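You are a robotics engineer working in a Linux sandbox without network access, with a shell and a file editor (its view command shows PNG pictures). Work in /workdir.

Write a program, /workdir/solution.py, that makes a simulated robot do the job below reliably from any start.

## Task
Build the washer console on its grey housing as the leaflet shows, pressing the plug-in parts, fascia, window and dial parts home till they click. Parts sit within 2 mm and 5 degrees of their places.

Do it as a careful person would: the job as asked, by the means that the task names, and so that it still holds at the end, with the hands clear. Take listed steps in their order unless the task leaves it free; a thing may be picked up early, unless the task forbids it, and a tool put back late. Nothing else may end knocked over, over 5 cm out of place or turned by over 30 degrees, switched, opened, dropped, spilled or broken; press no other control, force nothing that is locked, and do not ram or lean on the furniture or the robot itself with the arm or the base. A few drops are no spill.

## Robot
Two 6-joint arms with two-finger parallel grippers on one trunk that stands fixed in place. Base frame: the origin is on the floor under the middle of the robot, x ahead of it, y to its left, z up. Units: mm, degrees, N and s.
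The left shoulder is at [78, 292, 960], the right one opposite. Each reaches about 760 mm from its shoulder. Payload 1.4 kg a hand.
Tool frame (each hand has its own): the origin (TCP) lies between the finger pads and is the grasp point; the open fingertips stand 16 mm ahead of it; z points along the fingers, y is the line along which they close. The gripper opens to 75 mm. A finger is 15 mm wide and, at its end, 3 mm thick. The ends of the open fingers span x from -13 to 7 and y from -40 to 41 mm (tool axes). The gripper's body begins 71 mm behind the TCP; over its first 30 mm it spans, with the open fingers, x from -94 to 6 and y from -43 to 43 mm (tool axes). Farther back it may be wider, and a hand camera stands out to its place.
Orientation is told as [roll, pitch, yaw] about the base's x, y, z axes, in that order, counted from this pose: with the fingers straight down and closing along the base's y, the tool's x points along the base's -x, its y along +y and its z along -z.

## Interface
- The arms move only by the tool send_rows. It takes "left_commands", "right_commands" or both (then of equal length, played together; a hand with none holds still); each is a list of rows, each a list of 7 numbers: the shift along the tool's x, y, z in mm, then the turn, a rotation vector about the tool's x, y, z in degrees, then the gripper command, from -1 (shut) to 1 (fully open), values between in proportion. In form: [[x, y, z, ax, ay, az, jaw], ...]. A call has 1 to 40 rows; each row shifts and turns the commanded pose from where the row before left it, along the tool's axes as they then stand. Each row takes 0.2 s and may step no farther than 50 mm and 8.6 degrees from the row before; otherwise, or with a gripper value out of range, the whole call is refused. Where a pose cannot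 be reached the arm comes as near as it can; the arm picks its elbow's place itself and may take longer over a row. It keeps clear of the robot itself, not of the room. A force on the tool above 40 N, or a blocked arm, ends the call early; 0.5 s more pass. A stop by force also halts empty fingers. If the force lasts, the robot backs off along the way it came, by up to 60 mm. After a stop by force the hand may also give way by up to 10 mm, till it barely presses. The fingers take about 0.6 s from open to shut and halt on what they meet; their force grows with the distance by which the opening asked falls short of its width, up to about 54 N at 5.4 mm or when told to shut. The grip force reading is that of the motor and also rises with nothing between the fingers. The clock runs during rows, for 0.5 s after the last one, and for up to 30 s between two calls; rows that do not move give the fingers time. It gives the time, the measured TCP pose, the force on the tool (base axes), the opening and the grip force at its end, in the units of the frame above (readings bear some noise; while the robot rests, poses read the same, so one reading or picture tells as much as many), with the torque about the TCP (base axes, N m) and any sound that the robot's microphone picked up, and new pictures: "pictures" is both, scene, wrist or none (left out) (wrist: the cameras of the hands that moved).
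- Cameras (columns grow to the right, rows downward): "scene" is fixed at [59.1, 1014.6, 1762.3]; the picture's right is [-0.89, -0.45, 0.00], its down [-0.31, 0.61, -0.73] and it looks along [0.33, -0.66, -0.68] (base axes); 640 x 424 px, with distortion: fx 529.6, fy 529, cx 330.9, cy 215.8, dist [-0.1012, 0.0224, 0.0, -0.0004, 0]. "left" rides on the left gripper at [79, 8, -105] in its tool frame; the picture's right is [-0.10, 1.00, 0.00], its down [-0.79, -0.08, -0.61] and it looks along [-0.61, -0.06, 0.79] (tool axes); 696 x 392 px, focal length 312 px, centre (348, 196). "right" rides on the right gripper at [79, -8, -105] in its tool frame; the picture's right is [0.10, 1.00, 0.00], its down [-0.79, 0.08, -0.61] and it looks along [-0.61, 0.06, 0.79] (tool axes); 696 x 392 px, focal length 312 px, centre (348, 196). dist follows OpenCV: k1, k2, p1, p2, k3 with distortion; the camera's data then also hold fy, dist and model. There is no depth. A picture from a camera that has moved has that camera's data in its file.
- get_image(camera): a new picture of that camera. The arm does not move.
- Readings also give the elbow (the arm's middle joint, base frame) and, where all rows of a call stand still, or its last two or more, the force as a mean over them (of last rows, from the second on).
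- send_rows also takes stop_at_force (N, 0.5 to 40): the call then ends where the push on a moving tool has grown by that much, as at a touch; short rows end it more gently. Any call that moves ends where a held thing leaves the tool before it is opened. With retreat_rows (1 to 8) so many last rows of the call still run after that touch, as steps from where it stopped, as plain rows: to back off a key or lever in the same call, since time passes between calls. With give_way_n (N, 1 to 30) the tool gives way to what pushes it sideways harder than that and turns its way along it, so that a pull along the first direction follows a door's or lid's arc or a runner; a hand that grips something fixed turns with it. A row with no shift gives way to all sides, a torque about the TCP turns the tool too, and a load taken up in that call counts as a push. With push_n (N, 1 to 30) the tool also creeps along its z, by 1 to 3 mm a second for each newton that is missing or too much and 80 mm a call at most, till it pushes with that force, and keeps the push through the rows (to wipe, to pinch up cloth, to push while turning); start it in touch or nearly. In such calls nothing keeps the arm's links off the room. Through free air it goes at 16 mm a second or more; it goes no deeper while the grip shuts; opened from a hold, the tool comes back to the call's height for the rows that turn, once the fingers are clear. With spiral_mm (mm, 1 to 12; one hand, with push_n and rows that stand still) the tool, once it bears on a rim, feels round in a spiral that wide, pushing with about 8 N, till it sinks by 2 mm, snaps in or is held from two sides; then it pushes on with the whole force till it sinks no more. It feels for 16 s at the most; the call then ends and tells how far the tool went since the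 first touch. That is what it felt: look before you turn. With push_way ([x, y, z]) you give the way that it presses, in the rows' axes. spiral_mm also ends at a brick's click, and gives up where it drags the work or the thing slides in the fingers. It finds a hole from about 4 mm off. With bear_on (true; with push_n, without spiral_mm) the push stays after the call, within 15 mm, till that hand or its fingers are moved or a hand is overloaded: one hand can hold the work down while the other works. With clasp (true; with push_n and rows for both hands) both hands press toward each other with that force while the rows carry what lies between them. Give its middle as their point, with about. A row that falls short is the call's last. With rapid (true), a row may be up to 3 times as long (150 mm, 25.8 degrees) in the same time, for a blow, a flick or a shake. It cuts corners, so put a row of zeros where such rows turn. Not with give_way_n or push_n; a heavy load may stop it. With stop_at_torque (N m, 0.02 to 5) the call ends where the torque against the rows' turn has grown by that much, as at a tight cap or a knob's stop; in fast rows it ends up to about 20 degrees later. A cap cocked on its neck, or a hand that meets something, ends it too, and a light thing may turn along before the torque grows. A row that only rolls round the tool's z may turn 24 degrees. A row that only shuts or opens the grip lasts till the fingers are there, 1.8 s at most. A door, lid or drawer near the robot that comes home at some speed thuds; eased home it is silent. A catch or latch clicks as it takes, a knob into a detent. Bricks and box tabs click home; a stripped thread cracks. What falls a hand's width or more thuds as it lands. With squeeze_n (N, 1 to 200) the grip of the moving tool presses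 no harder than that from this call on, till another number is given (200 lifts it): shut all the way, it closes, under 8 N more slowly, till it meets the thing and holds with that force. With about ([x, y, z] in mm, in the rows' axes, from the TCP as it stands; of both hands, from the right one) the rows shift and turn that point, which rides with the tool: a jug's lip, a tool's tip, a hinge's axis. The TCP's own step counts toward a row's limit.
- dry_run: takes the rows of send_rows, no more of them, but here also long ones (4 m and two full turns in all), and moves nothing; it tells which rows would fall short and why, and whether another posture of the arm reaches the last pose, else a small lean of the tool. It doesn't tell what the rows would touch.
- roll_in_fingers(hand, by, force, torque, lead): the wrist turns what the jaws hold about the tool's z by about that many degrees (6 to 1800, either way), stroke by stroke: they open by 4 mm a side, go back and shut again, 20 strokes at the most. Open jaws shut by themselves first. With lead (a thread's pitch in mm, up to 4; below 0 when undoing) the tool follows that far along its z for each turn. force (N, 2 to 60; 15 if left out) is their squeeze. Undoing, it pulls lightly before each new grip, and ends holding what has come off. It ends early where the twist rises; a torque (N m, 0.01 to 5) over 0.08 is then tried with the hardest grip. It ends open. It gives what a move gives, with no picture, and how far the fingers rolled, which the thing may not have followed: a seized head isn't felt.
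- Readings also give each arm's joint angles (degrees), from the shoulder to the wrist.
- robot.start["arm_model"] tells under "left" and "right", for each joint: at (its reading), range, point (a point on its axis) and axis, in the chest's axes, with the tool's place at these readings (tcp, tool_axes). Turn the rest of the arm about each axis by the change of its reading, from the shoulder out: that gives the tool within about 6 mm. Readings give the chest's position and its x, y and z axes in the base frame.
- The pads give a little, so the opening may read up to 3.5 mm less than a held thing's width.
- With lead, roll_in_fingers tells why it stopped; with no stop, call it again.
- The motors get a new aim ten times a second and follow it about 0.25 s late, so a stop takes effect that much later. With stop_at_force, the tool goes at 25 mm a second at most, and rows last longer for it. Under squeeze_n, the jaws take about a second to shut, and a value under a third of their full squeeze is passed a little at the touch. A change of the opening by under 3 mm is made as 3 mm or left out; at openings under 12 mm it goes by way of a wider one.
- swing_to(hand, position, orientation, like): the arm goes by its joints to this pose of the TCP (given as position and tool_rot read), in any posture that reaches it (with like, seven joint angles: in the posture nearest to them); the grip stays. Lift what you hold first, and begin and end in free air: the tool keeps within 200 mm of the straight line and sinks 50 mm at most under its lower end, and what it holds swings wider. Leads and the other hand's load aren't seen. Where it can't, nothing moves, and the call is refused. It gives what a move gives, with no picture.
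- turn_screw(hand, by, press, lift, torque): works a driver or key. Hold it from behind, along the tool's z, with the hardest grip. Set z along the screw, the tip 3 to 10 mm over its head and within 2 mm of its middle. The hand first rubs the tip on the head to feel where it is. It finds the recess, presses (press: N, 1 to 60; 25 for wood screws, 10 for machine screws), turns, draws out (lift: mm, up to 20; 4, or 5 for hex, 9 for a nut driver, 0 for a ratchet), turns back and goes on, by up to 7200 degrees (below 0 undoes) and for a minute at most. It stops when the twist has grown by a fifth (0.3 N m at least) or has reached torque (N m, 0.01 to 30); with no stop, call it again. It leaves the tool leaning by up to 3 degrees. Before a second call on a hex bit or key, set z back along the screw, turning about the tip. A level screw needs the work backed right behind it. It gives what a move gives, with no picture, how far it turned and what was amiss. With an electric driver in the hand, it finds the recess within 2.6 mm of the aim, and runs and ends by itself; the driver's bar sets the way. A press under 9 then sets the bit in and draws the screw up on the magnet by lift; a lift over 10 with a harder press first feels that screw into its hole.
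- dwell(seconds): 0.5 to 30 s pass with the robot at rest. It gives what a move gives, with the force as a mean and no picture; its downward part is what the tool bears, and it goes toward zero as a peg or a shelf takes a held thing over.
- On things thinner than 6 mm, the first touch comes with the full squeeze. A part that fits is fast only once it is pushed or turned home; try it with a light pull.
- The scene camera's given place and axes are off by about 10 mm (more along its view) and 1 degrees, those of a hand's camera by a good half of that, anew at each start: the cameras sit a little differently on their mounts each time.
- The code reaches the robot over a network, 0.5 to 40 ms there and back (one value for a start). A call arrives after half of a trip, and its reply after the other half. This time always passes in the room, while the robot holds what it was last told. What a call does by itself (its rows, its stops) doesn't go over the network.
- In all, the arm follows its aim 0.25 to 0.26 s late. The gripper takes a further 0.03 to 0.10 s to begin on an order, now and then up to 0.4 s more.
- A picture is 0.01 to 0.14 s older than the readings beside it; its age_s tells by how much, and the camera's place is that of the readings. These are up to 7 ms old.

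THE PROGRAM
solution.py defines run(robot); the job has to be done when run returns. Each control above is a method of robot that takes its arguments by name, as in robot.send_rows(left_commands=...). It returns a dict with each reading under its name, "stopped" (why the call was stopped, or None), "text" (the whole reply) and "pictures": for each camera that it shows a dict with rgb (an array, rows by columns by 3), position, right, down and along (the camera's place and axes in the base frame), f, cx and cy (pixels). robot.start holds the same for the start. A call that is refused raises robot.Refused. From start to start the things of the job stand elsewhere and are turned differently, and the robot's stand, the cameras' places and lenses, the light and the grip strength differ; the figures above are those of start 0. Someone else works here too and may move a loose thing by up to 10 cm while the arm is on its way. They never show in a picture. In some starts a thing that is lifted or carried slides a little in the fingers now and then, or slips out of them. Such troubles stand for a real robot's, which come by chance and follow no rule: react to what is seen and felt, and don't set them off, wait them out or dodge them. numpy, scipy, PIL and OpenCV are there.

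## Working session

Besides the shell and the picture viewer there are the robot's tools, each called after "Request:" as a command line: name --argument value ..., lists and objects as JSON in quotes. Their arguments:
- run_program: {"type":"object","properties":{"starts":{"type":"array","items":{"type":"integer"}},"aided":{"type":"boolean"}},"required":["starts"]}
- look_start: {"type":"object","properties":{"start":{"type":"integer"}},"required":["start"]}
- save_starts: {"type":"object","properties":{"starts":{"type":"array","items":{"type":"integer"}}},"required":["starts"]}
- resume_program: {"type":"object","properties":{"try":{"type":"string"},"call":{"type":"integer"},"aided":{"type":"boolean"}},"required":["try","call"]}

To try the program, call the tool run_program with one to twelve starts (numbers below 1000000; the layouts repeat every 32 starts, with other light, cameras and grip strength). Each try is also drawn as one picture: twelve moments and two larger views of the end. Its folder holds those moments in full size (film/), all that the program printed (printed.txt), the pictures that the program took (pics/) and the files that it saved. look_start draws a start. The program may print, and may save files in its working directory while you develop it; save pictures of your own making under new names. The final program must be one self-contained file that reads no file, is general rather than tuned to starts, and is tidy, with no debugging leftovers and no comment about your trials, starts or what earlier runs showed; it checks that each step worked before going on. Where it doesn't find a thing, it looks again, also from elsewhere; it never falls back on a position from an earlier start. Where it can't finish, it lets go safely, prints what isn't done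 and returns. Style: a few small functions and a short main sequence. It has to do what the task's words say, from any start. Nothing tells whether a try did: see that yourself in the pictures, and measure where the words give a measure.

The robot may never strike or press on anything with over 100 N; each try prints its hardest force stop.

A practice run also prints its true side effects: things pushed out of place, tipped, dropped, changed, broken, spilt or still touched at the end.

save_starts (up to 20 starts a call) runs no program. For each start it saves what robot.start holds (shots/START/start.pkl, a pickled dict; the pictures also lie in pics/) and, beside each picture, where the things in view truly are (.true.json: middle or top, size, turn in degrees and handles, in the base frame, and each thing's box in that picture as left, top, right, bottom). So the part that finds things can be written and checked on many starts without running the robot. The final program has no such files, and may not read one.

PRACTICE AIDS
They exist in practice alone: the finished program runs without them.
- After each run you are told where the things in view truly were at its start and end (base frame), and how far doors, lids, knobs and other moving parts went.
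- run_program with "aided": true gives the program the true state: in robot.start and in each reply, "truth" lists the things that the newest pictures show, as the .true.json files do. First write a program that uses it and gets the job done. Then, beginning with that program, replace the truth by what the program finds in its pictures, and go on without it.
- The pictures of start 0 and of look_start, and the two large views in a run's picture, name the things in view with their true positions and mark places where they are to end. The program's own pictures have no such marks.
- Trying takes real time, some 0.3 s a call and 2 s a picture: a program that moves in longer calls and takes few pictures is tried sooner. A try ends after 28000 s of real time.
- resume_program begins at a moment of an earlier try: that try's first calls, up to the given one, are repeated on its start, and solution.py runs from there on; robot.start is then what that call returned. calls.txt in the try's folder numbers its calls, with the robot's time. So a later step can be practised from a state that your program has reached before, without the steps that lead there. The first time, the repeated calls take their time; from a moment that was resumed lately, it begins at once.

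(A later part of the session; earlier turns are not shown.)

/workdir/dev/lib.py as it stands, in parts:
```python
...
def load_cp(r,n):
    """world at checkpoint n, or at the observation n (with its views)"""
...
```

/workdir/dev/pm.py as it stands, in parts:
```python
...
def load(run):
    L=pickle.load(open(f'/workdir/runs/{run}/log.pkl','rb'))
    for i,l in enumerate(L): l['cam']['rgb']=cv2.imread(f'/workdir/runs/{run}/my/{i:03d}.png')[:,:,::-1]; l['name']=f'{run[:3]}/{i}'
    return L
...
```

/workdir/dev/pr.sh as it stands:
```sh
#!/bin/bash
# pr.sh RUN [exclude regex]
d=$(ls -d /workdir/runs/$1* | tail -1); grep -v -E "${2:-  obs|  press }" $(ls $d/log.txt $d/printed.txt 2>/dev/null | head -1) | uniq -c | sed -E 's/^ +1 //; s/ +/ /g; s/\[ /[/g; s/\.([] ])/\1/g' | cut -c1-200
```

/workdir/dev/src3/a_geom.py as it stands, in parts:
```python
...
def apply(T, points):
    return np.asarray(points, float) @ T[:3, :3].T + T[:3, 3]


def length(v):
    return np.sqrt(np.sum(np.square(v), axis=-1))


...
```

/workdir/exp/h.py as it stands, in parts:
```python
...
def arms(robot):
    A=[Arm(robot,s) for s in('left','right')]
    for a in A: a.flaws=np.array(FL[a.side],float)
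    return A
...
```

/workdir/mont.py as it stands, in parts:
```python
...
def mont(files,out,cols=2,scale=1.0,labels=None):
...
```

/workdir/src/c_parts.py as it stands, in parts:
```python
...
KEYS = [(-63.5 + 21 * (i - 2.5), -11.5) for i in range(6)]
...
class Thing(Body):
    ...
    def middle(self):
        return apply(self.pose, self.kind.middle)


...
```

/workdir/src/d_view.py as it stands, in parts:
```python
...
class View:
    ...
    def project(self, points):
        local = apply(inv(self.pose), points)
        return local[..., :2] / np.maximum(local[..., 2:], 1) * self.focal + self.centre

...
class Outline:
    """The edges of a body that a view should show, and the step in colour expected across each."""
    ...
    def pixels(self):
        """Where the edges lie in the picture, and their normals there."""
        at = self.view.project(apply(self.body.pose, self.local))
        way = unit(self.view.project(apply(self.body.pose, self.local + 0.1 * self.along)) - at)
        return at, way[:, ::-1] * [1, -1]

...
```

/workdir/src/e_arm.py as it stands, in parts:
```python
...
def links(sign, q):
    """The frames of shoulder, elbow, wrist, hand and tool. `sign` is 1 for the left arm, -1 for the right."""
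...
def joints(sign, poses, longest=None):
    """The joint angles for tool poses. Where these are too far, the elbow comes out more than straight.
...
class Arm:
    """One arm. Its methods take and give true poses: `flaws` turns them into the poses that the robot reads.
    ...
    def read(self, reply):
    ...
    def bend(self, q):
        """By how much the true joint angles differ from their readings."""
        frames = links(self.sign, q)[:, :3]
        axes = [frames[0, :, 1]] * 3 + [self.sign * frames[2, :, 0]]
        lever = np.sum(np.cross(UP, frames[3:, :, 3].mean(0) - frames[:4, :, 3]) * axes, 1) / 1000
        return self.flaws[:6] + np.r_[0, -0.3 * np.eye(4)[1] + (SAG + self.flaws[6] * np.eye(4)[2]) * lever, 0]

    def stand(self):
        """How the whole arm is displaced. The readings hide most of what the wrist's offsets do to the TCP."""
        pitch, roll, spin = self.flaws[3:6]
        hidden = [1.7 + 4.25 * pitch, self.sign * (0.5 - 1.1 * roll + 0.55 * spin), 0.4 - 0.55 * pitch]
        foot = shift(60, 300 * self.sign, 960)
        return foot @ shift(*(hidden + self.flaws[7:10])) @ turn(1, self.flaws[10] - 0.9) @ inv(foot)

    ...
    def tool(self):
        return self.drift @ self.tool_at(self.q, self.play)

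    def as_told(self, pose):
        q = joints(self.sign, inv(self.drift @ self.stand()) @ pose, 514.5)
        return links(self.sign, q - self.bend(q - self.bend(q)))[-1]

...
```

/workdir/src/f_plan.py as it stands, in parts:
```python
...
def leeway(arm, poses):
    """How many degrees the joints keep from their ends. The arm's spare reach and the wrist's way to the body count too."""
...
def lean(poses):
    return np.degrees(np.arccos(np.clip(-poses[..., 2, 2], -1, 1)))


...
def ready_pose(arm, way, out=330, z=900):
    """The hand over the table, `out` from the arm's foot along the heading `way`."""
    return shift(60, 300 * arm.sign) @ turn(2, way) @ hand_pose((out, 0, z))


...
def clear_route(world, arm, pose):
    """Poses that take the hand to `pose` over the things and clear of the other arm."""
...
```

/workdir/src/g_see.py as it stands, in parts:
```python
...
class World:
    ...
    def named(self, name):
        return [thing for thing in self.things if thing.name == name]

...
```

```bash
cd /workdir; dev/pr.sh 047_start105 | awk '$1>=620' | head -50; cat dev/zoomthing.py; cat dev/lib.py
```

```text
 635 found display [261 450 746] yaw 60 tilt 22 moved 0.7 0 best 0.65
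 635 MOVE display left w 24 final leans 22 0
 639 there edges 0.76 share 0.87 moved [-0.6 -0.2 0 ]
 645 there edges 0.74 share 0.81 moved [0.1 0.2 -0 ]
 649 shut 23.30
 651 taken w 23.30 in hand [0.5 -0.1 -0.8 -0.8 0.3 0.1]
 655 glide r [-4.9 0.8 -32.8] [2.3 0.3 -0.3]
 655 watcher [154.4 -260.4 88.6]
 657 guess 0.53 [0.3 0 -0.2 0.2 -0.4 0.1]
 657 load [-0.1 -0 0.1 -0.1 -0.2 -0.1] sup 0.53 base 0.52 w 23.30
 661 lined [-0.4 -0.9 -1.7 0.4 0.2 0.2]
 664 misfit is_in_mouth [0.5 1.5] [-0.3 0.4 1.4 0.5 -0 0 ]
 668 TROUBLE no clear way for the right arm [579 -138 848] [240 -514 920] [408 -15 783] route (row 1: the arm can't take that pose from this posture; short by 15.0 mm an route (row 1: the arm can't ta
 671 put aside display
 675 TROUBLE no clear way for the right arm [579 -138 849] [240 -514 920] [408 -15 809] route (row 1: the arm can't take that pose from this posture; short by 15.0 mm an route (row 1: the arm can't ta
 678 guess 0.73 [-0 0 0 0 0 0]
 678 load [0.1 -0 -0.1 -0 0.1 -0 ] sup 0.73 base 0.62 w 23.30
 684 recovered
 688 TROUBLE no clear way for the right arm [579 -138 849] [240 -514 920] [343 24 792] route (row 1: the arm can't take that pose from this posture; short by 15.0 mm an route (row 1: the arm can't tak
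 695 TROUBLE no clear way for the right arm [579 -138 849] [240 -514 920] [302 35 789] route (row 1: the arm can't take that pose from this posture; short by 15.0 mm an route (row 1: the arm can't tak
 703 TROUBLE no clear way for the right arm [579 -138 849] [240 -514 920] [355 24 826] route (row 1: the arm can't take that pose from this posture; short by 15.0 mm an route (row 1: the arm can't tak
 706 found display [342 24 746] yaw -92 tilt 22 moved 3.5 21 best 0.68
 706 MOVE display right w 24 final leans 22 0
 713 TROUBLE no clear way for the right arm [580 -138 852] [335 25 803] [240 513 919] route (row 1: the arm can't take that pose from this posture; short by 12.0 mm an route (row 1: the arm can't take
 715 recovered
 719 TROUBLE no clear way for the right arm [582 -137 856] [240 -514 920] [240 514 919] route (row 1: the arm can't take that pose from this posture; short by 10.0 mm an route (row 1: the arm can't ta
 726 TROUBLE no clear way for the right arm [582 -137 856] [240 -514 920] [333 22 824] route (row 1: the arm can't take that pose from this posture; short by 10.0 mm an route (row 1: the arm can't tak
 733 TROUBLE no clear way for the right arm [582 -137 856] [240 -514 920] [353 26 825] route (row 1: the arm can't take that pose from this posture; short by 10.0 mm an route (row 1: the arm can't tak
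 736 found display [342 24 746] yaw -92 tilt 22 moved 0.3 0 best 0.70
 736 MOVE display right w 24 final leans 22 0
 743 TROUBLE no clear way for the right arm [581 -137 855] [335 25 803] [242 514 919] route (row 1: the arm can't take that pose from this posture; short by 11.0 mm an route (row 1: the arm can't take
 745 recovered
 749 TROUBLE no clear way for the right arm [581 -137 855] [240 -514 920] [242 514 919] route (row 1: the arm can't take that pose from this posture; short by 11.0 mm an route (row 1: the arm can't ta
 756 TROUBLE no clear way for the right arm [581 -137 855] [240 -514 920] [332 21 826] route (row 1: the arm can't take that pose from this posture; short by 11.0 mm an route (row 1: the arm can't tak
 763 TROUBLE no clear way for the right arm [581 -137 855] [240 -514 920] [353 24 825] route (row 1: the arm can't take that pose from this posture; short by 11.0 mm an route (row 1: the arm can't tak
 766 found display [341 23 746] yaw -92 tilt 22 moved 0.3 0 best 0.70
 766 MOVE display right w 24 final leans 22 0
 773 TROUBLE no clear way for the right arm [581 -137 855] [335 25 802] [241 515 919] route (row 1: the arm can't take that pose from this posture; short by 11.0 mm an route (row 1: the arm can't take
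 775 recovered
 779 TROUBLE no clear way for the right arm [581 -137 855] [240 -514 920] [241 515 919] route (row 1: the arm can't take that pose from this posture; short by 11.0 mm an route (row 1: the arm can't ta
 786 TROUBLE no clear way for the right arm [581 -137 855] [240 -514 920] [353 28 825] route (row 1: the arm can't take that pose from this posture; short by 11.0 mm an route (row 1: the arm can't tak
 793 TROUBLE no clear way for the right arm [581 -137 855] [240 -514 920] [329 26 822] route (row 1: the arm can't take that pose from this posture; short by 11.0 mm an route (row 1: the arm can't tak
 796 found display [341 24 746] yaw -92 tilt 22 moved 0.0 0 best 0.70
 796 MOVE display left w 24 final leans 22 0
 801 TROUBLE no clear way for the right arm [581 -137 855] [240 -514 920] [340 13 823] route (row 1: the arm can't take that pose from this posture; short by 11.0 mm an route (row 1: the arm can't tak
 804 there edges 0.77 share 0.95 moved [0 0.1 -0 ]
 810 there edges 0.77 share 0.82 moved [0 -0 -0]
 814 shut 23.30
 816 taken w 23.30 in hand [0.5 0 0.1 -0.2 0.1 -0.2]
 820 TROUBLE no clear way for the right arm [581 -137 855] [240 -514 920] [334 25 793] route (row 1: the arm can't take that pose from this posture; short by 11.0 mm an route (row 1: the arm can't tak
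# zoomthing.py RUN NAME cols half scale calls... : raw crops around a thing with the model's edges
import sys; exec(open('/workdir/dev/lib.py').read())
run,name,cols,half,S=sys.argv[1],sys.argv[2],int(sys.argv[3]),int(sys.argv[4]),float(sys.argv[5]); ims=[];labs=[]
for c in sys.argv[6:]:
    n=int(c.rstrip('rlx')); w=load_cp(run,n); v=w.arms[0].view if 'l' in c else w.arms[1].view if 'r' in c else w.view
    t=min(w.named(name),key=lambda t:length(t.middle()-v.pose[:3,3]-v.pose[:3,2]*130))
    far=length(t.middle()-v.pose[:3,3]); h=int(half*312/far); s=2*half*S/(2*h)
    x,y=v.project(t.middle()).astype(int); raw=cv2.imread(f"{rundir(run)}/my/{n-(1 if ('l' in c and w.arms[1].__dict__.get('view') is w.view and w.arms[0].__dict__.get('view')) or ('r' in c and w.arms[0].__dict__.get('view') is w.view and w.arms[1].__dict__.get('view')) else 0):04d}r.jpg")
    M=np.array([[s,0,(h-x)*s],[0,s,(h-y)*s]]); im=cv2.warpAffine((255*(raw/255)**.7).astype(np.uint8),M,(int(2*h*s),)*2,flags=cv2.INTER_CUBIC)
    if 'x' not in c:
        o=Outline(v,t,[b for b in w.things if b is not t]); o.measure(2); m=o.misses()[0]
        for p,wt,e in zip(o.pixels()[0],o.weight,m): cv2.circle(im,tuple((M@np.r_[p,1]*8).astype(int)),9,(0,255,0) if wt>.2 and abs(e)<.8 else (0,0,255),-1,cv2.LINE_AA,3)
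    ims.append(im); labs.append(c)
mont(ims,'/workdir/v/a.png',cols,1,labs)
import glob,pickle,sys,os,time
for f in sorted(glob.glob('/workdir/src/[a-z]_*.py')): exec(compile(open(f).read(),f,'exec'))
sys.path.insert(0,'/workdir'); from mont import mont
np.set_printoptions(precision=2,suppress=True,linewidth=170)
def things1():
    N=['board','housing','fascia','key frame','red key','blue key','grey key','grey key','grey key','green key','light ring','buzzer','relay','relay','capacitor','display','rotor','knob','bezel','cap','window','plug tray','dial tray']
    T=[Thing(n,p) for n,p in zip(N,pickle.load(open('/workdir/dev/ob1.pkl','rb'))+pickle.load(open('/workdir/dev/ob2.pkl','rb')))]
    T[15].pose=shift(502,404,740)@turn(2,-46)@KINDS['display'].rests[0]
    T[16].pose=raised(T[16].pose,740-T[16].corners()[:,2].min())
    return T+[Thing('leaflet',shift(690,30,740)@turn(2,-90)),Thing('bin',shift(740,470,740)@turn(2,-90))]
def draw(view,outs,s=2,g=0.7):
    im=cv2.resize((255*(view.rgb.clip(0,255)/255)**g).astype(np.uint8)[:,:,::-1].copy(),None,fx=s,fy=s,interpolation=cv2.INTER_CUBIC)
    for o in outs:
        if not len(o.local): continue
        o.measure(2); m=o.misses()[0]; at=o.pixels()[0]
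        for (x,y),w,e in zip((at+.5)*s-.5,o.weight,m):
            cv2.circle(im,(int(round(x*8)),int(round(y*8))),8,(0,255,0) if w>.2 and abs(e)<.8 else (0,0,255),-1,cv2.LINE_AA,3)
    return im
class Fake:
    def __init__(s,n): s.start=pickle.load(open(f'/workdir/shots/{n}/start.pkl','rb'))
ALIAS={'console housing':'housing','circuit board':'board','console fascia':'fascia','film capacitor':'capacitor','time display':'display','selector rotor':'rotor','display window':'window','dial bezel':'bezel','programme grip':'knob','centre cap':'cap','trim holder':'dial tray','parts holder':'plug tray'}
def truths(st,L):
    out={}
    for l in [st]+L:
        for t in l.get('truth') or []: out[t['name'],tuple(t['centre'])]=dict(t,kind=ALIAS.get(t['name'],t['name'].replace(' push','')))
    return list(out.values())
LOGS={int(f.split('start')[1].split('/')[0]):f for f in sorted(glob.glob('/workdir/runs/03[12]*/log.pkl'))}
def load_survey(n):
    st,L=pickle.load(open(LOGS[n],'rb')); w=World(type('R',(),dict(start=st))); V=[]; first={}
    for l in [dict(side=a.side,pic=st['pictures'][a.side],q=a.q,play=0,width=a.width) for a in w.arms]+L:
        v=View(l['pic']); v.arm=w.arms[l['side']=='right']; v.q,v.play,v.width=l['q'],l['play'],l['width']; v.arm.place(v); V.append(v)
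    return w,V,truths(st,L)
def ortho(V,z=745,s=1.,box=(150,-620,900,620)):
    x0,y0,x1,y1=box; P=np.stack(np.meshgrid(np.arange(y1,y0,-1/s),np.arange(x1,x0,-1/s))[::-1]+(0,) if 0 else [*np.meshgrid(np.arange(y1,y0,-1/s),np.arange(x1,x0,-1/s))[::-1]],-1); P=np.dstack([P,np.full(P.shape[:2],z)])
    acc=np.zeros(P.shape); W=np.zeros(P.shape[:2])+1e-9
    for v in V:
        px=np.stack(np.meshgrid(np.arange(0,696,4),np.arange(0,392,4)),-1); hid=cast(v.carried(),v.pose[:3,3],v.rays(px.reshape(-1,2)))[2].reshape(px.shape[:2])>=0
        hid=cv2.dilate(hid.astype(np.float32),np.ones((7,7))); p=v.project(P); d=P-v.pose[:3,3]
        w=v.shows(p)*(d@v.pose[:3,2]>30)*(1-sample(hid,p/4))*(np.abs(d[...,2])/length(d)**2*300)**4; acc+=w[...,None]*sample(v.rgb,p); W+=w
    return np.ascontiguousarray((acc/W[...,None]).clip(0,255).astype(np.uint8)[:,:,::-1])
VERBOSE=0
def check(w,T):
    out=[];E=[]
    for t in T:
        c=[x for x in w.things if x.name==t['kind']]
        if not c: out.append(f"MISSING {t['kind']}"); continue
        x=min(c,key=lambda x:length(x.middle()-t['centre'])); e=x.middle()-t['centre']; E.append(e)
    E=np.array(E); med=np.median(E,0)
    for t in T:
        c=[x for x in w.things if x.name==t['kind']]
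        if not c: continue
        x=min(c,key=lambda x:length(x.middle()-t['centre'])); e=x.middle()-t['centre']; tilt=angle(x.pose[:3,2],UP)
        dy=wrap(heading(x.pose[:3,0])-t['yaw']); dy=0 if x.kind.turns>2 else wrap(dy*x.kind.turns)/x.kind.turns
        if length(e-med)>3.5 or abs(tilt-t['tilt'])>6 or (abs(dy)>5 and abs(x.pose[2,0])<.5): out.append(f"{t['kind']} {e} tilt {tilt:.0f}/{t['tilt']} yaw {dy:.0f}")
    print('  median',med,'sd',np.median(np.abs(E-med),0)*1.48,*out,sep=' | ')
def load_state(n,tag):
    w,V,T=load_survey(n); th,fl=pickle.load(open(f'/workdir/dev/{tag}{n}.pkl','rb')); w.things=[Thing(*x) for x in th]
    for a,f in zip(w.arms,fl): a.flaws,a.mount=f
    for v in V: v.arm.place(v)
    return w,V,T
def save_state(w,n,tag): pickle.dump(([(x.name,x.pose) for x in w.things],[(a.flaws,a.mount) for a in w.arms]),open(f'/workdir/dev/{tag}{n}.pkl','wb'))
def errs(w,T):
    return ' '.join(f"{t['kind']} {(x.middle()-t['centre']).round(1)} {wrap(2*(heading(x.pose[:3,0])-t['yaw']))/2:.1f}" for t in T for x in w.named(t['kind']) if x.kind.radius>60)
def against(w,n):
    G=[Thing(*x) for x in pickle.load(open(f'/workdir/dev/gt{n}.pkl','rb'))[0]]; out=[]
    for g in G:
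        c=w.named(g.name)
        if not c: out.append('MISSING '+g.name); continue
        x=min(c,key=lambda x:length(x.middle()-g.middle())); e=x.middle()-g.middle(); a=angle(x.pose[:3,2],g.pose[:3,2]); b=angle(x.pose[:3,0],g.pose[:3,0]); b=0 if g.kind.turns>2 else min(b,180-b) if g.kind.turns==2 else b
        if length(e)>3+30*g.kind.rough or a>8 or b>8: out.append(f'{g.name} {e} {a:.0f} {b:.0f}')
    print('  ',*out,'| low:',[(x.name,round(float(x.score),2)) for x in w.things if x.score<.38],sep=' ; ')
def rundir(r): return sorted(glob.glob(f'/workdir/runs/{r}*'))[-1]
def load_cp(r,n):
    """world at checkpoint n, or at the observation n (with its views)"""
    d=rundir(r); cps=sorted(int(f.split('cp_')[1][:-4]) for f in glob.glob(d+'/cp_*.pkl')); st=pickle.load(open(f'{d}/cp_{max([c for c in cps if c<=n] or cps[:1])}.pkl','rb'))
    if os.path.exists(f'{d}/my/{n:04d}.pkl'): st.update(pickle.load(open(f'{d}/my/{n:04d}.pkl','rb')))
    w=World.__new__(World); w.things=[Thing(n_,p) for n_,p,h in st['things']]; w.bare,w.table=(np.unpackbits(st[k])[:CELLS.prod()].reshape(CELLS).astype(bool) for k in('bare','table'))
    for t,(n_,p,h) in zip(w.things,st['things']): t.host=None if h is None else w.things[h]
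    w.arms=[]
    for x in st['arms']:
        a=Arm.__new__(Arm); a.__dict__.update(x); a.held=None if x['held'] is None else w.things[x['held']]; w.arms.append(a)
    for i,(side,pic,pose,width) in enumerate(st.get('views',[])):
        a=w.arms[side=='right']; a.view=v=View(dict(pic,rgb=cv2.imread(f"{d}/my/{n-len(st['views'])+1+i:04d}r.jpg")[:,:,::-1]),pose); v.arm=a; v.riders=[Body(finger_solids(width)+PALM[:1],inv(a.mount))]; w.view=v
    return w
def where(t): return f'{t.name} {t.middle().round()} yaw {heading(t.pose[:3,0]):.0f} tilt {angle(t.pose[:3,2],UP):.0f}'
def say(m): return f"{m.arm.side} w {m.width:.0f} {'final' if m.final else f'via {m.put[:2,3].round()} tilt {angle(m.put[:3,2],UP):.0f}'} leans {lean(m.pick@m.grasp):.0f} {lean(m.put@m.grasp):.0f} yaw {heading(-(m.pick@m.grasp)[:3,0]):.0f}"
```

```bash
cd /workdir; export OMP_NUM_THREADS=1; ls runs/047_start104/my | awk -F'[.r]' '$1>=1060' | grep -v pkl | grep -v r.jpg | tr '\n' ' '; python3 dev/crop.py 047_start104 2 696 0.6 1064 1069 1070 1072 1077 1078 1082 1083; cat dev/crop.py
```

```text
1060.jpg 1064.jpg 1069.jpg 1070.jpg 1071.jpg 1072.jpg 1074.jpg 1075.jpg 1077.jpg 1078.jpg 1082.jpg 1083.jpg 1088.jpg 1091.jpg 1094.jpg 1097.jpg 1100.jpg 1103.jpg 1108.jpg 1112.jpg 1115.jpg 1118.jpg 1121.jpg 1125.jpg 1128.jpg 1131.jpg 1134.jpg 1139.jpg 1142.jpg 1145.jpg 1148.jpg 1151.jpg 1154.jpg 1157.jpg 1160.jpg 1163.jpg import sys,glob,cv2; sys.path.insert(0,'/workdir'); from mont import mont
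run=sorted(glob.glob(f'/workdir/runs/{sys.argv[1]}*'))[0]; cols=int(sys.argv[2]); W=int(sys.argv[3]); S=float(sys.argv[4]); ims=[];labs=[]
for n in sys.argv[5:]:
    f=f'{run}/my/{int(n):04d}.jpg'; im=cv2.imread(f); h=min(W*3//4,784); y0=max(0,min(784-h,320-h//2)); ims.append(im[y0:y0+h,max(0,696-W//2):696+W//2]); labs.append(n)
mont(ims,'/workdir/v/a.png',cols,S,labs)
```

View /workdir/v/a.png

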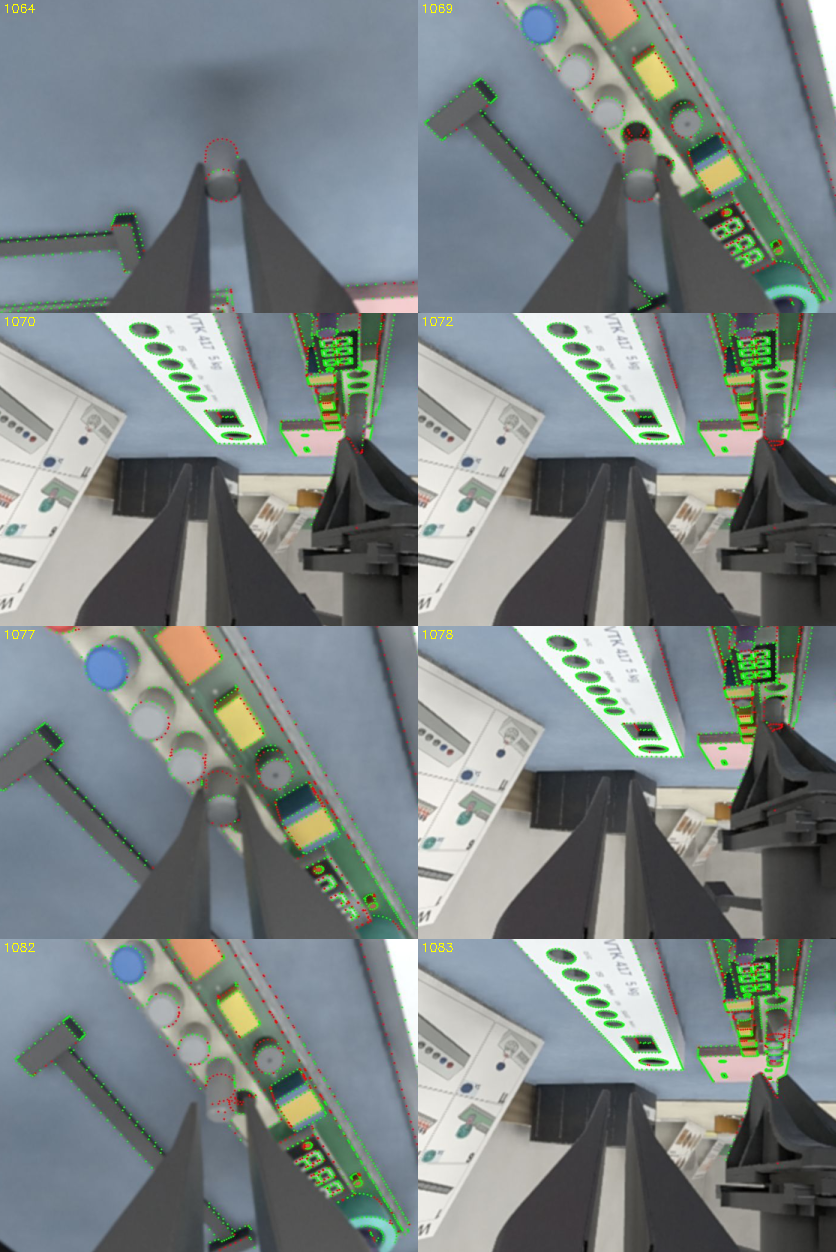

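```bash
cd /workdir; export OMP_NUM_THREADS=1; cat > /tmp/z.py <<'E'
exec(open('/workdir/dev/lib.py').read())
run='047_start104'; ims=[];labs=[]
for n,side in [(1070,0),(1070,1),(1072,0),(1072,1),(1078,0),(1078,1),(1083,0),(1083,1),(1088,None),(1091,None),(1094,None),(1097,None)]:
    w=load_cp(run,n); v=w.view if side is None else w.arms[side].view
    t=w.named('grey key'); t=[x for x in t if not x.host] or t
    b=w.named('board')[0]; p=apply(b.pose,(*KEYS[4],25))
    if side is not None and n<1083: p=t[0].middle()
    far=length(p-v.pose[:3,3]); h=int(35*312/far); s=400/(2*h); x,y=v.project(p).astype(int)
    M=np.array([[s,0,(h-x)*s],[0,s,(h-y)*s]]); im=cv2.warpAffine((255*(v.rgb.clip(0,255)/255)**.7).astype(np.uint8)[:,:,::-1].copy(),M,(400,400),flags=cv2.INTER_CUBIC)
    tt=min(w.named('grey key'),key=lambda t:length(t.middle()-p))
    o=Outline(v,tt,[]); 
    for q in o.pixels()[0]: cv2.circle(im,tuple((M@np.r_[q,1]*8).astype(int)),9,(0,0,255),-1,cv2.LINE_AA,3)
    ims.append(im); labs.append(f'{n} {side}')
mont(ims,'/workdir/v/a.png',4,1,labs)
E
python3 /tmp/z.py
```

```text
(no output)
```

View /workdir/v/a.png

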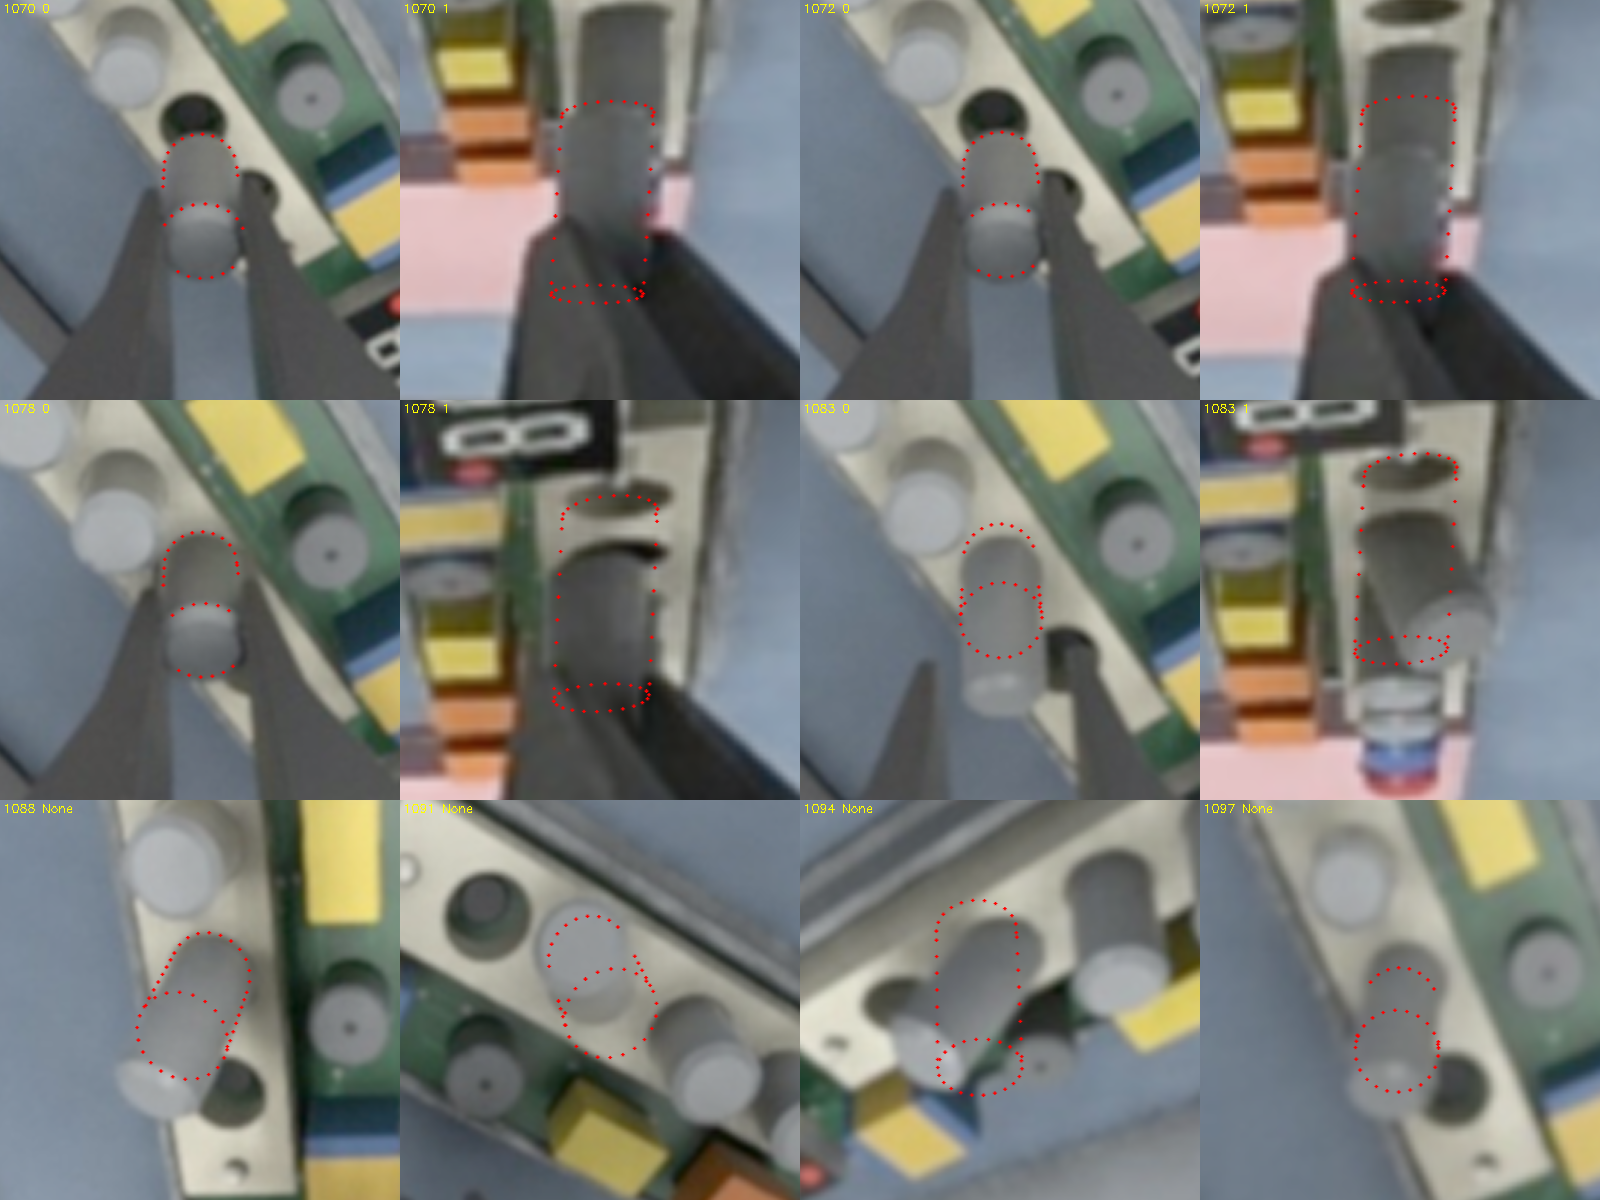

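```bash
cd /workdir; export OMP_NUM_THREADS=1; for f in runs/0[34]*/log.txt; do awk -v f=$f '/ guess /{g=$0} / load /{l=$0; gsub(/[\[\]]/," ",l); split(l,a," "); if (a[3]^2+a[5]^2>4 || a[7]^2>25) {print f, g; print "      ", $0}}' $f; done | sed -E 's/ +/ /g' | cut -c1-140 | head -70
cat > /tmp/z.py <<'E'
exec(open('/workdir/dev/lib.py').read())
w=load_cp('047_start105',657); a=w.arms[1]
print(a.q, joints(-1,a.aim), a.flaws, leeway(a,a.tool()[None]), lean(a.tool()), a.aim[:3,3], a.told[:3,3])
print(links(-1,a.q)[:,:3,3], links(-1,joints(-1,a.aim))[:,:3,3])
E
python3 /tmp/z.py; sed -n 650,660p runs/047_start105/calls.txt | cut -c1-300
```

```text
runs/037_start64/log.txt 565 guess 0.49 [ 1. -0.2 0.9 -0.1 -0.5 -0.1]
 565 load [-2.1 0.3 -3.6 -0. 12. 0.4] sup 0.47 base 0.50 w 23.20
runs/037_start66/log.txt 550 guess 0.62 [ 0.4 -9.5 1.1 -1.9 0.2 0.4]
 551 load [-5.4 0.5 7.1 -0.2 -2.9 -0.5] sup 0.66 base 0.62 w 49.20
runs/037_start66/log.txt 1006 guess 0.57 [ 0. -0.1 0.4 0.3 -0.1 -0. ]
 1006 load [ 0.9 0.1 -1.8 -0.1 0.5 0. ] sup 0.56 base 0.49 w 12.90
runs/037_start70/log.txt 627 guess 0.42 [ 0.1 0. 0.4 1. -0.2 -0. ]
 627 load [ 1.2 -0. -1.9 0.3 -0.5 -0.1] sup 0.40 base 0.62 w 12.90
runs/037_start70/log.txt 733 guess 0.67 [-0. -0. 1.6 1.6 -0.1 -0.1]
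 735 load [ 1.5 0.3 -2.1 0. -0.9 0.1] sup 0.68 base 0.60 w 12.90
runs/037_start70/log.txt 1112 guess 0.26 [ 0.1 -0.2 -0.2 -0.6 0.2 0. ]
 1112 load [-0.6 0.1 2.5 -0.1 -4.1 -0. ] sup 0.27 base 0.54 w 42.90
runs/037_start70/log.txt 1129 guess 0.36 [ 0.9 -3.8 -8.3 -7.8 -0.1 -0.3]
 1130 load [ 0.4 -0.5 8.8 -1.3 8. 0.3] sup 0.43 base 0.00 w 6.60
runs/037_start99/log.txt 627 guess 0.48 [ 0.1 1.5 0.2 6. -0.1 -0.1]
 628 load [ 1. -0.1 0.1 0.6 -5.6 -0.3] sup 0.55 base 0.63 w 17.10
runs/037_start99/log.txt 956 guess 0.53 [-0.4 -2.2 -6.1 1.5 0.2 -0.3]
 957 load [-4.8 0.1 5.3 -0.4 0.6 -0.5] sup 0.58 base 0.00 w 23.60
runs/038_start103/log.txt 137 guess 0.07 [-1.1 -0.6 -1. -0.7 0.1 -2.1]
 138 load [-3.4 1.4 0.6 -2.4 -3. 1.8] sup 0.12 base 0.71 w 21.60
runs/038_start103/log.txt 570 guess 0.45 [-0. -3.7 -2.4 10. -0.2 -0. ]
 571 load [-3.7 0.1 6.5 -0.4 8.8 -0.6] sup 0.48 base 0.37 w 49.10
runs/038_start103/log.txt 654 guess 0.36 [-0.5 -1.9 -5. 1.1 0.2 -0.4]
 655 load [-4.7 0.2 4.3 -0.3 2.6 -0.1] sup 0.38 base 0.67 w 12.80
runs/038_start103/log.txt 1353 guess 0.42 [-0. -0. 0. 0. 0.3 0. ]
 1353 load [ 2.4 -0.2 -1.7 -1. -1.7 -0.2] sup 0.42 base 0.70 w 44.70
runs/038_start96/log.txt 726 guess 0.55 [ -0.2 0. 2.2 0.1 -11.1 0. ]
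 727 load [-3.4 0.1 -1.8 0.6 10.8 -0. ] sup 0.60 base 0.56 w 23.20
runs/038_start96/log.txt 801 guess 0.48 [ 1.8 -0.4 1.6 -0.8 -1.6 -0.1]
 803 load [-2.4 0. -3.6 -0.8 12.7 -0.1] sup 0.50 base 0.52 w 23.20
runs/038_start96/log.txt 940 guess 0.32 [-0.2 1.6 -0.3 3.6 -0.6 -3.3]
 941 load [ 1. 0.6 -0.9 -0.5 -9.1 -1.6] sup 0.33 base 0.50 w 25.40
runs/038_start96/log.txt 1495 guess 0.39 [ 2.3 0.1 -3.4 0.1 -6.3 -0. ]
 1496 load [ 0.5 -0. 2.8 -0.2 1.6 0.2] sup 0.45 base 0.69 w 32.90
runs/040_start103/log.txt 1350 guess 0.26 [ 0.2 0.1 -0.1 0.2 -0.7 0.1]
 1350 load [-1.4 -0.2 1.8 0.9 -0.6 -0.1] sup 0.26 base 0.74 w 43.00
runs/047_start104/log.txt 212 guess 0.69 [ 0. -1. 2.4 -3.8 0. -0.1]
 213 load [ 1.2 0. -2.7 -0.4 6. 0.4] sup 0.69 base 0.00 w 18.20
runs/047_start104/log.txt 1070 guess 0.31 [ 0.2 2.6 -6.2 -0.7 -0.3 -0. ]
 1072 load [-3.7 -0.1 5.9 0.4 0.3 0.1] sup 0.39 base 0.50 w 12.50
runs/047_start106/log.txt 547 guess 0.68 [ 0.1 0.7 -0.5 1.9 -0.2 -0. ]
 547 load [ 1. 0. 1.8 0.2 -3. -0. ] sup 0.68 base 0.53 w 49.20
runs/047_start106/log.txt 722 guess 0.60 [ 0. 0. -0. -0.1 -0. -0. ]
 722 load [-2.1 -0.2 0.1 -0. 0. 0. ] sup 0.59 base 0.57 w 39.40
runs/047_start106/log.txt 1394 guess 0.18 [ 0. 1.5 0.9 10.2 -0.1 0.1]
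 1395 load [ 0.3 -0. -0.7 -0.1 -11.4 0.1] sup 0.23 base 0.30 w 28.30
runs/047_start107/log.txt 557 guess 0.38 [ 0.1 -6.6 -0.1 -0.6 -0.1 0.1]
 558 load [-4.2 -0.1 5.3 -0. 1.4 0.3] sup 0.43 base 0.00 w 12.60
runs/047_start107/log.txt 1330 guess 0.43 [ 0. -0.2 0.1 0.1 0. -0. ]
 1330 load [ 1.6 -0.1 -1.3 0.2 -0.8 -0.1] sup 0.45 base 0.78 w 33.10
[  6.25  75.4   21.83  76.74  39.54 -69.38] [  6.21  64.49  38.07  67.17  40.03 -68.24] [ 0.38 -0.56  0.01 -4.49  1.03 -2.58 -0.09  0.09 -0.34 -0.59  0.39] [5.91] 50.67238544136871 [ 578.15 -141.93  867.2 ] [ 578.6 -140.6  843.1]
[[  79.88 -297.82  960.  ]
 [ 333.84 -270.03 1026.53]
 [ 582.96 -242.76 1055.19]
 [ 590.68 -241.92  981.59]
 [ 578.6  -140.6   843.1 ]] [[  79.88 -297.84  960.  ]
 [ 316.75 -272.05 1073.69]
 [ 567.45 -244.75 1078.96]
 [ 580.56 -243.32 1006.15]
 [ 578.15 -141.93  867.2 ]]
650 1473.7 s send_rows
651 1474.5 s send_rows
652 1474.8 s dry_run
653 1481.1 s send_rows
654 1482.9 s dry_run
655 1488.7 s send_rows
656 1489.4 s send_rows
657 1490.1 s send_rows
658 1498.0 s send_rows
659 1500.1 s send_rows
660 1500.8 s send_rows
```

```bash
cd /workdir; cat > solution.py <<'E'
def run(robot):
    s=robot.start
    print(s['text'])
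    print({k:v for k,v in s.items() if k not in('pictures','text','arm_model')})
    r=robot.dry_run(right_commands=[[0,0,-20,0,0,0,-0.8]]*4)
    print(r['text'])
E
python3 - <<'E'
import pickle
s=pickle.load(open('/workdir/shots/0/start.pkl','rb')) if __import__('os').path.exists('/workdir/shots/0/start.pkl') else pickle.load(open('/workdir/shots/1/start.pkl','rb'))
print(s['arm_model']['right'])
E
```

```text
{'at': [-28.03, 24.91, 0.0, 80.39, 74.31, 90.7, -27.97], 'range': [[-148.0, 173.0], [-88.0, 118.0], [0.0, 0.0], [2.0, 175.0], [-88.0, 88.0], [2.0, 178.0], [-118.0, 118.0]], 'point': [[60.0, -300.0, -40.9], [77.7, -309.4, 0.0], [77.7, -309.4, 0.0], [175.8, -361.6, 239.4], [398.4, -480.1, 232.6], [433.7, -498.9, 158.9], [398.8, -480.9, 123.3]], 'axis': [[0.0, 0.0, 1.0], [0.4699, 0.8827, 0.0], [0.0, 0.0, 0.0], [0.4699, 0.8827, 0.0], [0.4699, 0.8827, 0.0], [-0.8827, 0.4699, -0.0066], [0.0001, -0.0139, -0.9999]], 'slides': [False, False, False, False, False, False, False], 'tcp': [354.8, -482.7, -7.7], 'tool_axes': [[-1.0, 0.001, -0.0001], [0.001, 0.9999, -0.0139], [0.0001, -0.0139, -0.9999]]}
```

Request:
resume_program --try "047_start105" --call 655

```text
start 105: the program ran to its end; ended at 1489 s after 1 calls; force stops 0; side effects: wb display is still touched; picture: runs/048_start105/film.png
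truly, at the start (base frame, mm): console housing middle [405.0, 34.0, 749.0], turned -92.0 degrees; circuit board middle [281.0, 87.0, 763.0], turned -94.0 degrees; key frame middle [576.0, 39.0, 746.0], turned -98.0 degrees; red push key middle [321.0, 265.0, 755.0], turned -90.0 degrees; blue push key middle [338.0, -29.0, 755.0], turned 63.0 degrees; grey push key middle [193.0, -111.0, 755.0], turned -97.0 degrees; grey push key middle [269.0, -118.0, 755.0], turned 60.0 degrees; grey push key middle [338.0, 78.0, 755.0], turned 53.0 degrees; green push key middle [220.0, 126.0, 755.0], turned -43.0 degrees; light ring middle [248.0, -206.0, 751.0], turned 77.0 degrees; console fascia middle [497.0, 63.0, 756.0], turned -86.0 degrees; relay middle [596.0, 208.0, 747.0], turned -78.0 degrees; relay middle [207.0, 376.0, 747.0], turned 86.0 degrees; film capacitor middle [204.0, 72.0, 745.0], turned -121.0 degrees; buzzer middle [662.0, 286.0, 748.0], turned 52.0 degrees; time display middle [230.0, 304.0, 746.0], turned 173.0 degrees
truly, at the end (base frame, mm): console housing middle [408.0, 32.0, 749.0], turned -93.0 degrees; circuit board middle [408.0, 32.0, 759.0], turned -93.0 degrees; key frame middle [399.0, 96.0, 756.0], turned -93.0 degrees; red push key middle [321.0, 265.0, 755.0], turned -90.0 degrees; blue push key middle [338.0, -29.0, 755.0], turned 63.0 degrees; grey push key middle [193.0, -111.0, 755.0], turned -97.0 degrees; grey push key middle [269.0, -118.0, 755.0], turned 60.0 degrees; grey push key middle [338.0, 78.0, 755.0], turned 53.0 degrees; green push key middle [220.0, 126.0, 755.0], turned -43.0 degrees; light ring middle [248.0, -206.0, 751.0], turned 77.0 degrees; console fascia middle [497.0, 63.0, 756.0], turned -86.0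 degrees; relay middle [424.0, 115.0, 760.0], turned 88.0 degrees; relay middle [426.0, 149.0, 760.0], turned 88.0 degrees; film capacitor middle [423.0, 83.0, 760.0], turned 88.0 degrees; buzzer middle [421.0, 56.0, 759.0], turned 53.0 degrees; time display middle [409.0, -11.0, 790.0], turned -92.0 degrees
clock: 1488.7
left_position: [404.5, -24.9, 809.4]
left_tool_rot: [0.6, -4.3, -92.1]
left_contact_force: [-1.1, -0.2, 1.0]
left_wrist_torque: [-0.01, 0.02, 0.01]
left_grip_width: 23.3
left_grip_force: 26.2
left_joint angles: [46.2, 57.2, 0.0, 58.1, 61.2, 87.3, -45.8]
left_elbow: [228.0, 125.0, 1103.1]
right_position: [573.2, -141.1, 834.4]
right_tool_rot: [17.8, -48.1, 69.6]
right_contact_force: [2.8, 0.1, -1.6]
right_wrist_torque: [-0.02, 0.05, 0.04]
right_grip_width: 7.9
right_grip_force: 0.1
right_joint angles: [6.3, 76.7, 0.0, 21.3, 78.0, 39.6, -69.4]
right_elbow: [335.0, -270.0, 1020.8]
right joints allow a turn about the tool's z of: [0.0, -40.0]
chest position: [-0.1, -0.0, 960.0]
chest axes: [[1.0, 0.0, 0.0], [0.0, 1.0, 0.0], [0.0, 0.0, 1.0]]
stops so far: 2
{'stopped': None, 'clock': 1488.7, 'left_position': [404.5, -24.9, 809.4], 'left_tool_rot': [0.6, -4.3, -92.1], 'left_contact_force': [-1.1, -0.2, 1.0], 'left_wrist_torque': [-0.01, 0.02, 0.01], 'left_grip_width': 23.3, 'left_grip_force': 26.2, 'left_joint angles': [46.2, 57.2, 0.0, 58.1, 61.2, 87.3, -45.8], 'left_elbow': [228.0, 125.0, 1103.1], 'right_position': [573.2, -141.1, 834.4], 'right_tool_rot': [17.8, -48.1, 69.6], 'right_contact_force': [2.8, 0.1, -1.6], 'right_wrist_torque': [-0.02, 0.05, 0.04], 'right_grip_width': 7.9, 'right_grip_force': 0.1, 'right_joint angles': [6.3, 76.7, 0.0, 21.3, 78.0, 39.6, -69.4], 'right_elbow': [335.0, -270.0, 1020.8], "right joints allow a turn about the tool's z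 of": [0.0, -40.0], 'chest position': [-0.1, -0.0, 960.0], 'chest axes': [[1.0, 0.0, 0.0], [0.0, 1.0, 0.0], [0.0, 0.0, 1.0]], 'stops so far': 2}
right hand would fall short: row 2, 3, 4 (row 2: joint 4 at its end (1 is at the shoulder); short by 20.0 mm and 0.0 degrees; no clear posture reaches the last pose from here; it does with the tool turned by [-3.0, -9.0, -11.0] degrees about the base axes)
```

```bash
cd /workdir; cat src/[a-z]_*.py > solution.py; cat >> solution.py <<'E'
def run(robot):
    np.set_printoptions(precision=1,suppress=True)
    a=Arm(robot,'right'); a.jaw=-0.8
    R=a.told[:3,:3]
    for d in [(0,0,0),(-10,0,0),(10,0,0),(0,0,10),(0,0,25),(0,0,-10),(-40,0,0)]:
        print(d,robot.dry_run(right_commands=[[*map(float,R.T@d),0,0,0,-0.8]])['text'])
    r=robot.send_rows(right_commands=[[0,0,0,0,0,0,-0.8]]*2); print(r['right_position'],r['right_joint angles'],r['text'][:200])
    for i in range(3):
        r=robot.send_rows(right_commands=[[*map(float,R.T@(-20,0,0)),0,0,0,-0.8]]+[[0,0,0,0,0,0,-0.8]]); print(r['right_position'],r['right_joint angles'],[l for l in r['text'].split('\n') if 'reach' in l or 'short' in l])
E
cat > /tmp/z.py <<'E'
exec(open('/workdir/dev/lib.py').read())
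w=load_cp('047_start105',657); a=w.arms[1]; a.drift=np.eye(4)
goal=a.stand()@links(-1,joints(-1,a.aim)+a.bend(joints(-1,a.aim)))[-1]
a.told=a.aim=a.as_told(ready_pose(a,-50,280,920)); a.q=joints(-1,a.told)
a.can_follow=lambda p:True
path=clear_route(w,a,goal)
for p in path: print(p[:3,3].round(),joints(-1,a.as_told(p)).round(1),leeway(a,p[None]), a.as_told(p)[:3,3].round())
E
OMP_NUM_THREADS=1 python3 /tmp/z.py
```

```text
[ 240. -515.  920.] [-48.3  16.  100.8  67.9  89.3   4.8] [20.08] [ 247. -501.  921.]
[ 286. -508.  918.] [-42.8  20.9  94.6  67.8  84.4  -2.5] [20.25] [ 293. -496.  919.]
[ 333. -495.  916.] [-37.4  25.7  88.3  67.7  79.5  -9.8] [20.31] [ 338. -483.  916.]
[ 380. -474.  912.] [-31.9  30.6  82.   67.7  74.5 -17.1] [20.37] [ 383. -464.  911.]
[ 424. -445.  907.] [-26.5  35.4  75.7  67.6  69.6 -24.4] [20.43] [ 426. -436.  906.]
[ 465. -409.  901.] [-21.   40.2  69.5  67.5  64.7 -31.7] [20.49] [ 466. -402.  900.]
[ 501. -366.  895.] [-15.6  45.1  63.2  67.5  59.8 -39. ] [20.55] [ 501. -361.  893.]
[ 532. -316.  888.] [-10.1  49.9  56.9  67.4  54.8 -46.3] [20.61] [ 532. -313.  886.]
[ 556. -261.  882.] [ -4.7  54.8  50.6  67.3  49.9 -53.6] [19.32] [ 555. -260.  879.]
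[ 571. -202.  876.] [  0.8  59.6  44.3  67.2  45.  -60.9] [13.11] [ 571. -203.  873.]
[ 578. -139.  870.] [  6.2  64.5  38.1  67.2  40.  -68.2] [8.01] [ 578. -142.  867.]
[ 578. -139.  870.] [  6.2  64.5  38.1  67.2  40.  -68.2] [8.01] [ 578. -142.  867.]
```

Request:
resume_program --try "047_start105" --call 655

```text
start 105: the program ran to its end; ended at 1492 s after 11 calls; force stops 0; side effects: wb display is still touched; picture: runs/049_start105/film.png
truly, at the start (base frame, mm): console housing middle [405.0, 34.0, 749.0], turned -92.0 degrees; circuit board middle [281.0, 87.0, 763.0], turned -94.0 degrees; key frame middle [576.0, 39.0, 746.0], turned -98.0 degrees; red push key middle [321.0, 265.0, 755.0], turned -90.0 degrees; blue push key middle [338.0, -29.0, 755.0], turned 63.0 degrees; grey push key middle [193.0, -111.0, 755.0], turned -97.0 degrees; grey push key middle [269.0, -118.0, 755.0], turned 60.0 degrees; grey push key middle [338.0, 78.0, 755.0], turned 53.0 degrees; green push key middle [220.0, 126.0, 755.0], turned -43.0 degrees; light ring middle [248.0, -206.0, 751.0], turned 77.0 degrees; console fascia middle [497.0, 63.0, 756.0], turned -86.0 degrees; relay middle [596.0, 208.0, 747.0], turned -78.0 degrees; relay middle [207.0, 376.0, 747.0], turned 86.0 degrees; film capacitor middle [204.0, 72.0, 745.0], turned -121.0 degrees; buzzer middle [662.0, 286.0, 748.0], turned 52.0 degrees; time display middle [230.0, 304.0, 746.0], turned 173.0 degrees
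truly, at the end (base frame, mm): console housing middle [408.0, 32.0, 749.0], turned -93.0 degrees; circuit board middle [408.0, 32.0, 759.0], turned -93.0 degrees; key frame middle [399.0, 96.0, 756.0], turned -93.0 degrees; red push key middle [321.0, 265.0, 755.0], turned -90.0 degrees; blue push key middle [338.0, -29.0, 755.0], turned 63.0 degrees; grey push key middle [193.0, -111.0, 755.0], turned -97.0 degrees; grey push key middle [269.0, -118.0, 755.0], turned 60.0 degrees; grey push key middle [338.0, 78.0, 755.0], turned 53.0 degrees; green push key middle [220.0, 126.0, 755.0], turned -43.0 degrees; light ring middle [248.0, -206.0, 751.0], turned 77.0 degrees; console fascia middle [497.0, 63.0, 756.0], turned -86.0 degrees; relay middle [424.0, 115.0, 760.0], turned 88.0 degrees; relay middle [426.0, 149.0, 760.0], turned 88.0 degrees; film capacitor middle [423.0, 83.0, 760.0], turned 88.0 degrees; buzzer middle [421.0, 56.0, 759.0], turned 53.0 degrees; time display middle [409.0, -11.0, 790.0], turned -92.0 degrees
(0, 0, 0) every row is in reach
(-10, 0, 0) every row is in reach
(10, 0, 0) right hand would fall short: row 1 (row 1: the arm can't take that pose from this posture; short by 9.0 mm and 0.0 degrees; no clear posture reaches the last pose from here; it does with the tool turned by [-3.0, -9.0, -11.0] degrees about the base axes)
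(0, 0, 10) every row is in reach
(0, 0, 25) right hand would fall short: row 1 (row 1: the arm can't take that pose from this posture; short by 10.0 mm and 0.0 degrees; no clear posture reaches the last pose from here; it does with the tool turned by [-3.0, -9.0, -11.0] degrees about the base axes)
(0, 0, -10) every row is in reach
(-40, 0, 0) every row is in reach
[578.7, -140.5, 843.3] [6.3, 75.7, 0.0, 21.2, 77.1, 39.6, -69.4] clock: 1489.6
left_position: [404.5, -24.9, 809.3]
left_tool_rot: [0.6, -4.3, -92.1]
left_contact_force: [-0.7, -0.1, 0.2]
left_mean force: [0.14, 0.09, 0.17]
left_wrist_torque: [0.0, -0.02, 0.01]
lef
[564.2, -139.7, 860.6] [6.5, 60.5, 0.0, 47.4, 63.1, 39.5, -69.3] []
[544.3, -140.0, 857.4] [6.7, 54.2, 0.0, 60.0, 56.8, 39.5, -69.0] []
[516.9, -140.5, 841.0] [7.1, 50.3, 0.0, 70.9, 51.9, 39.5, -68.4] []
```

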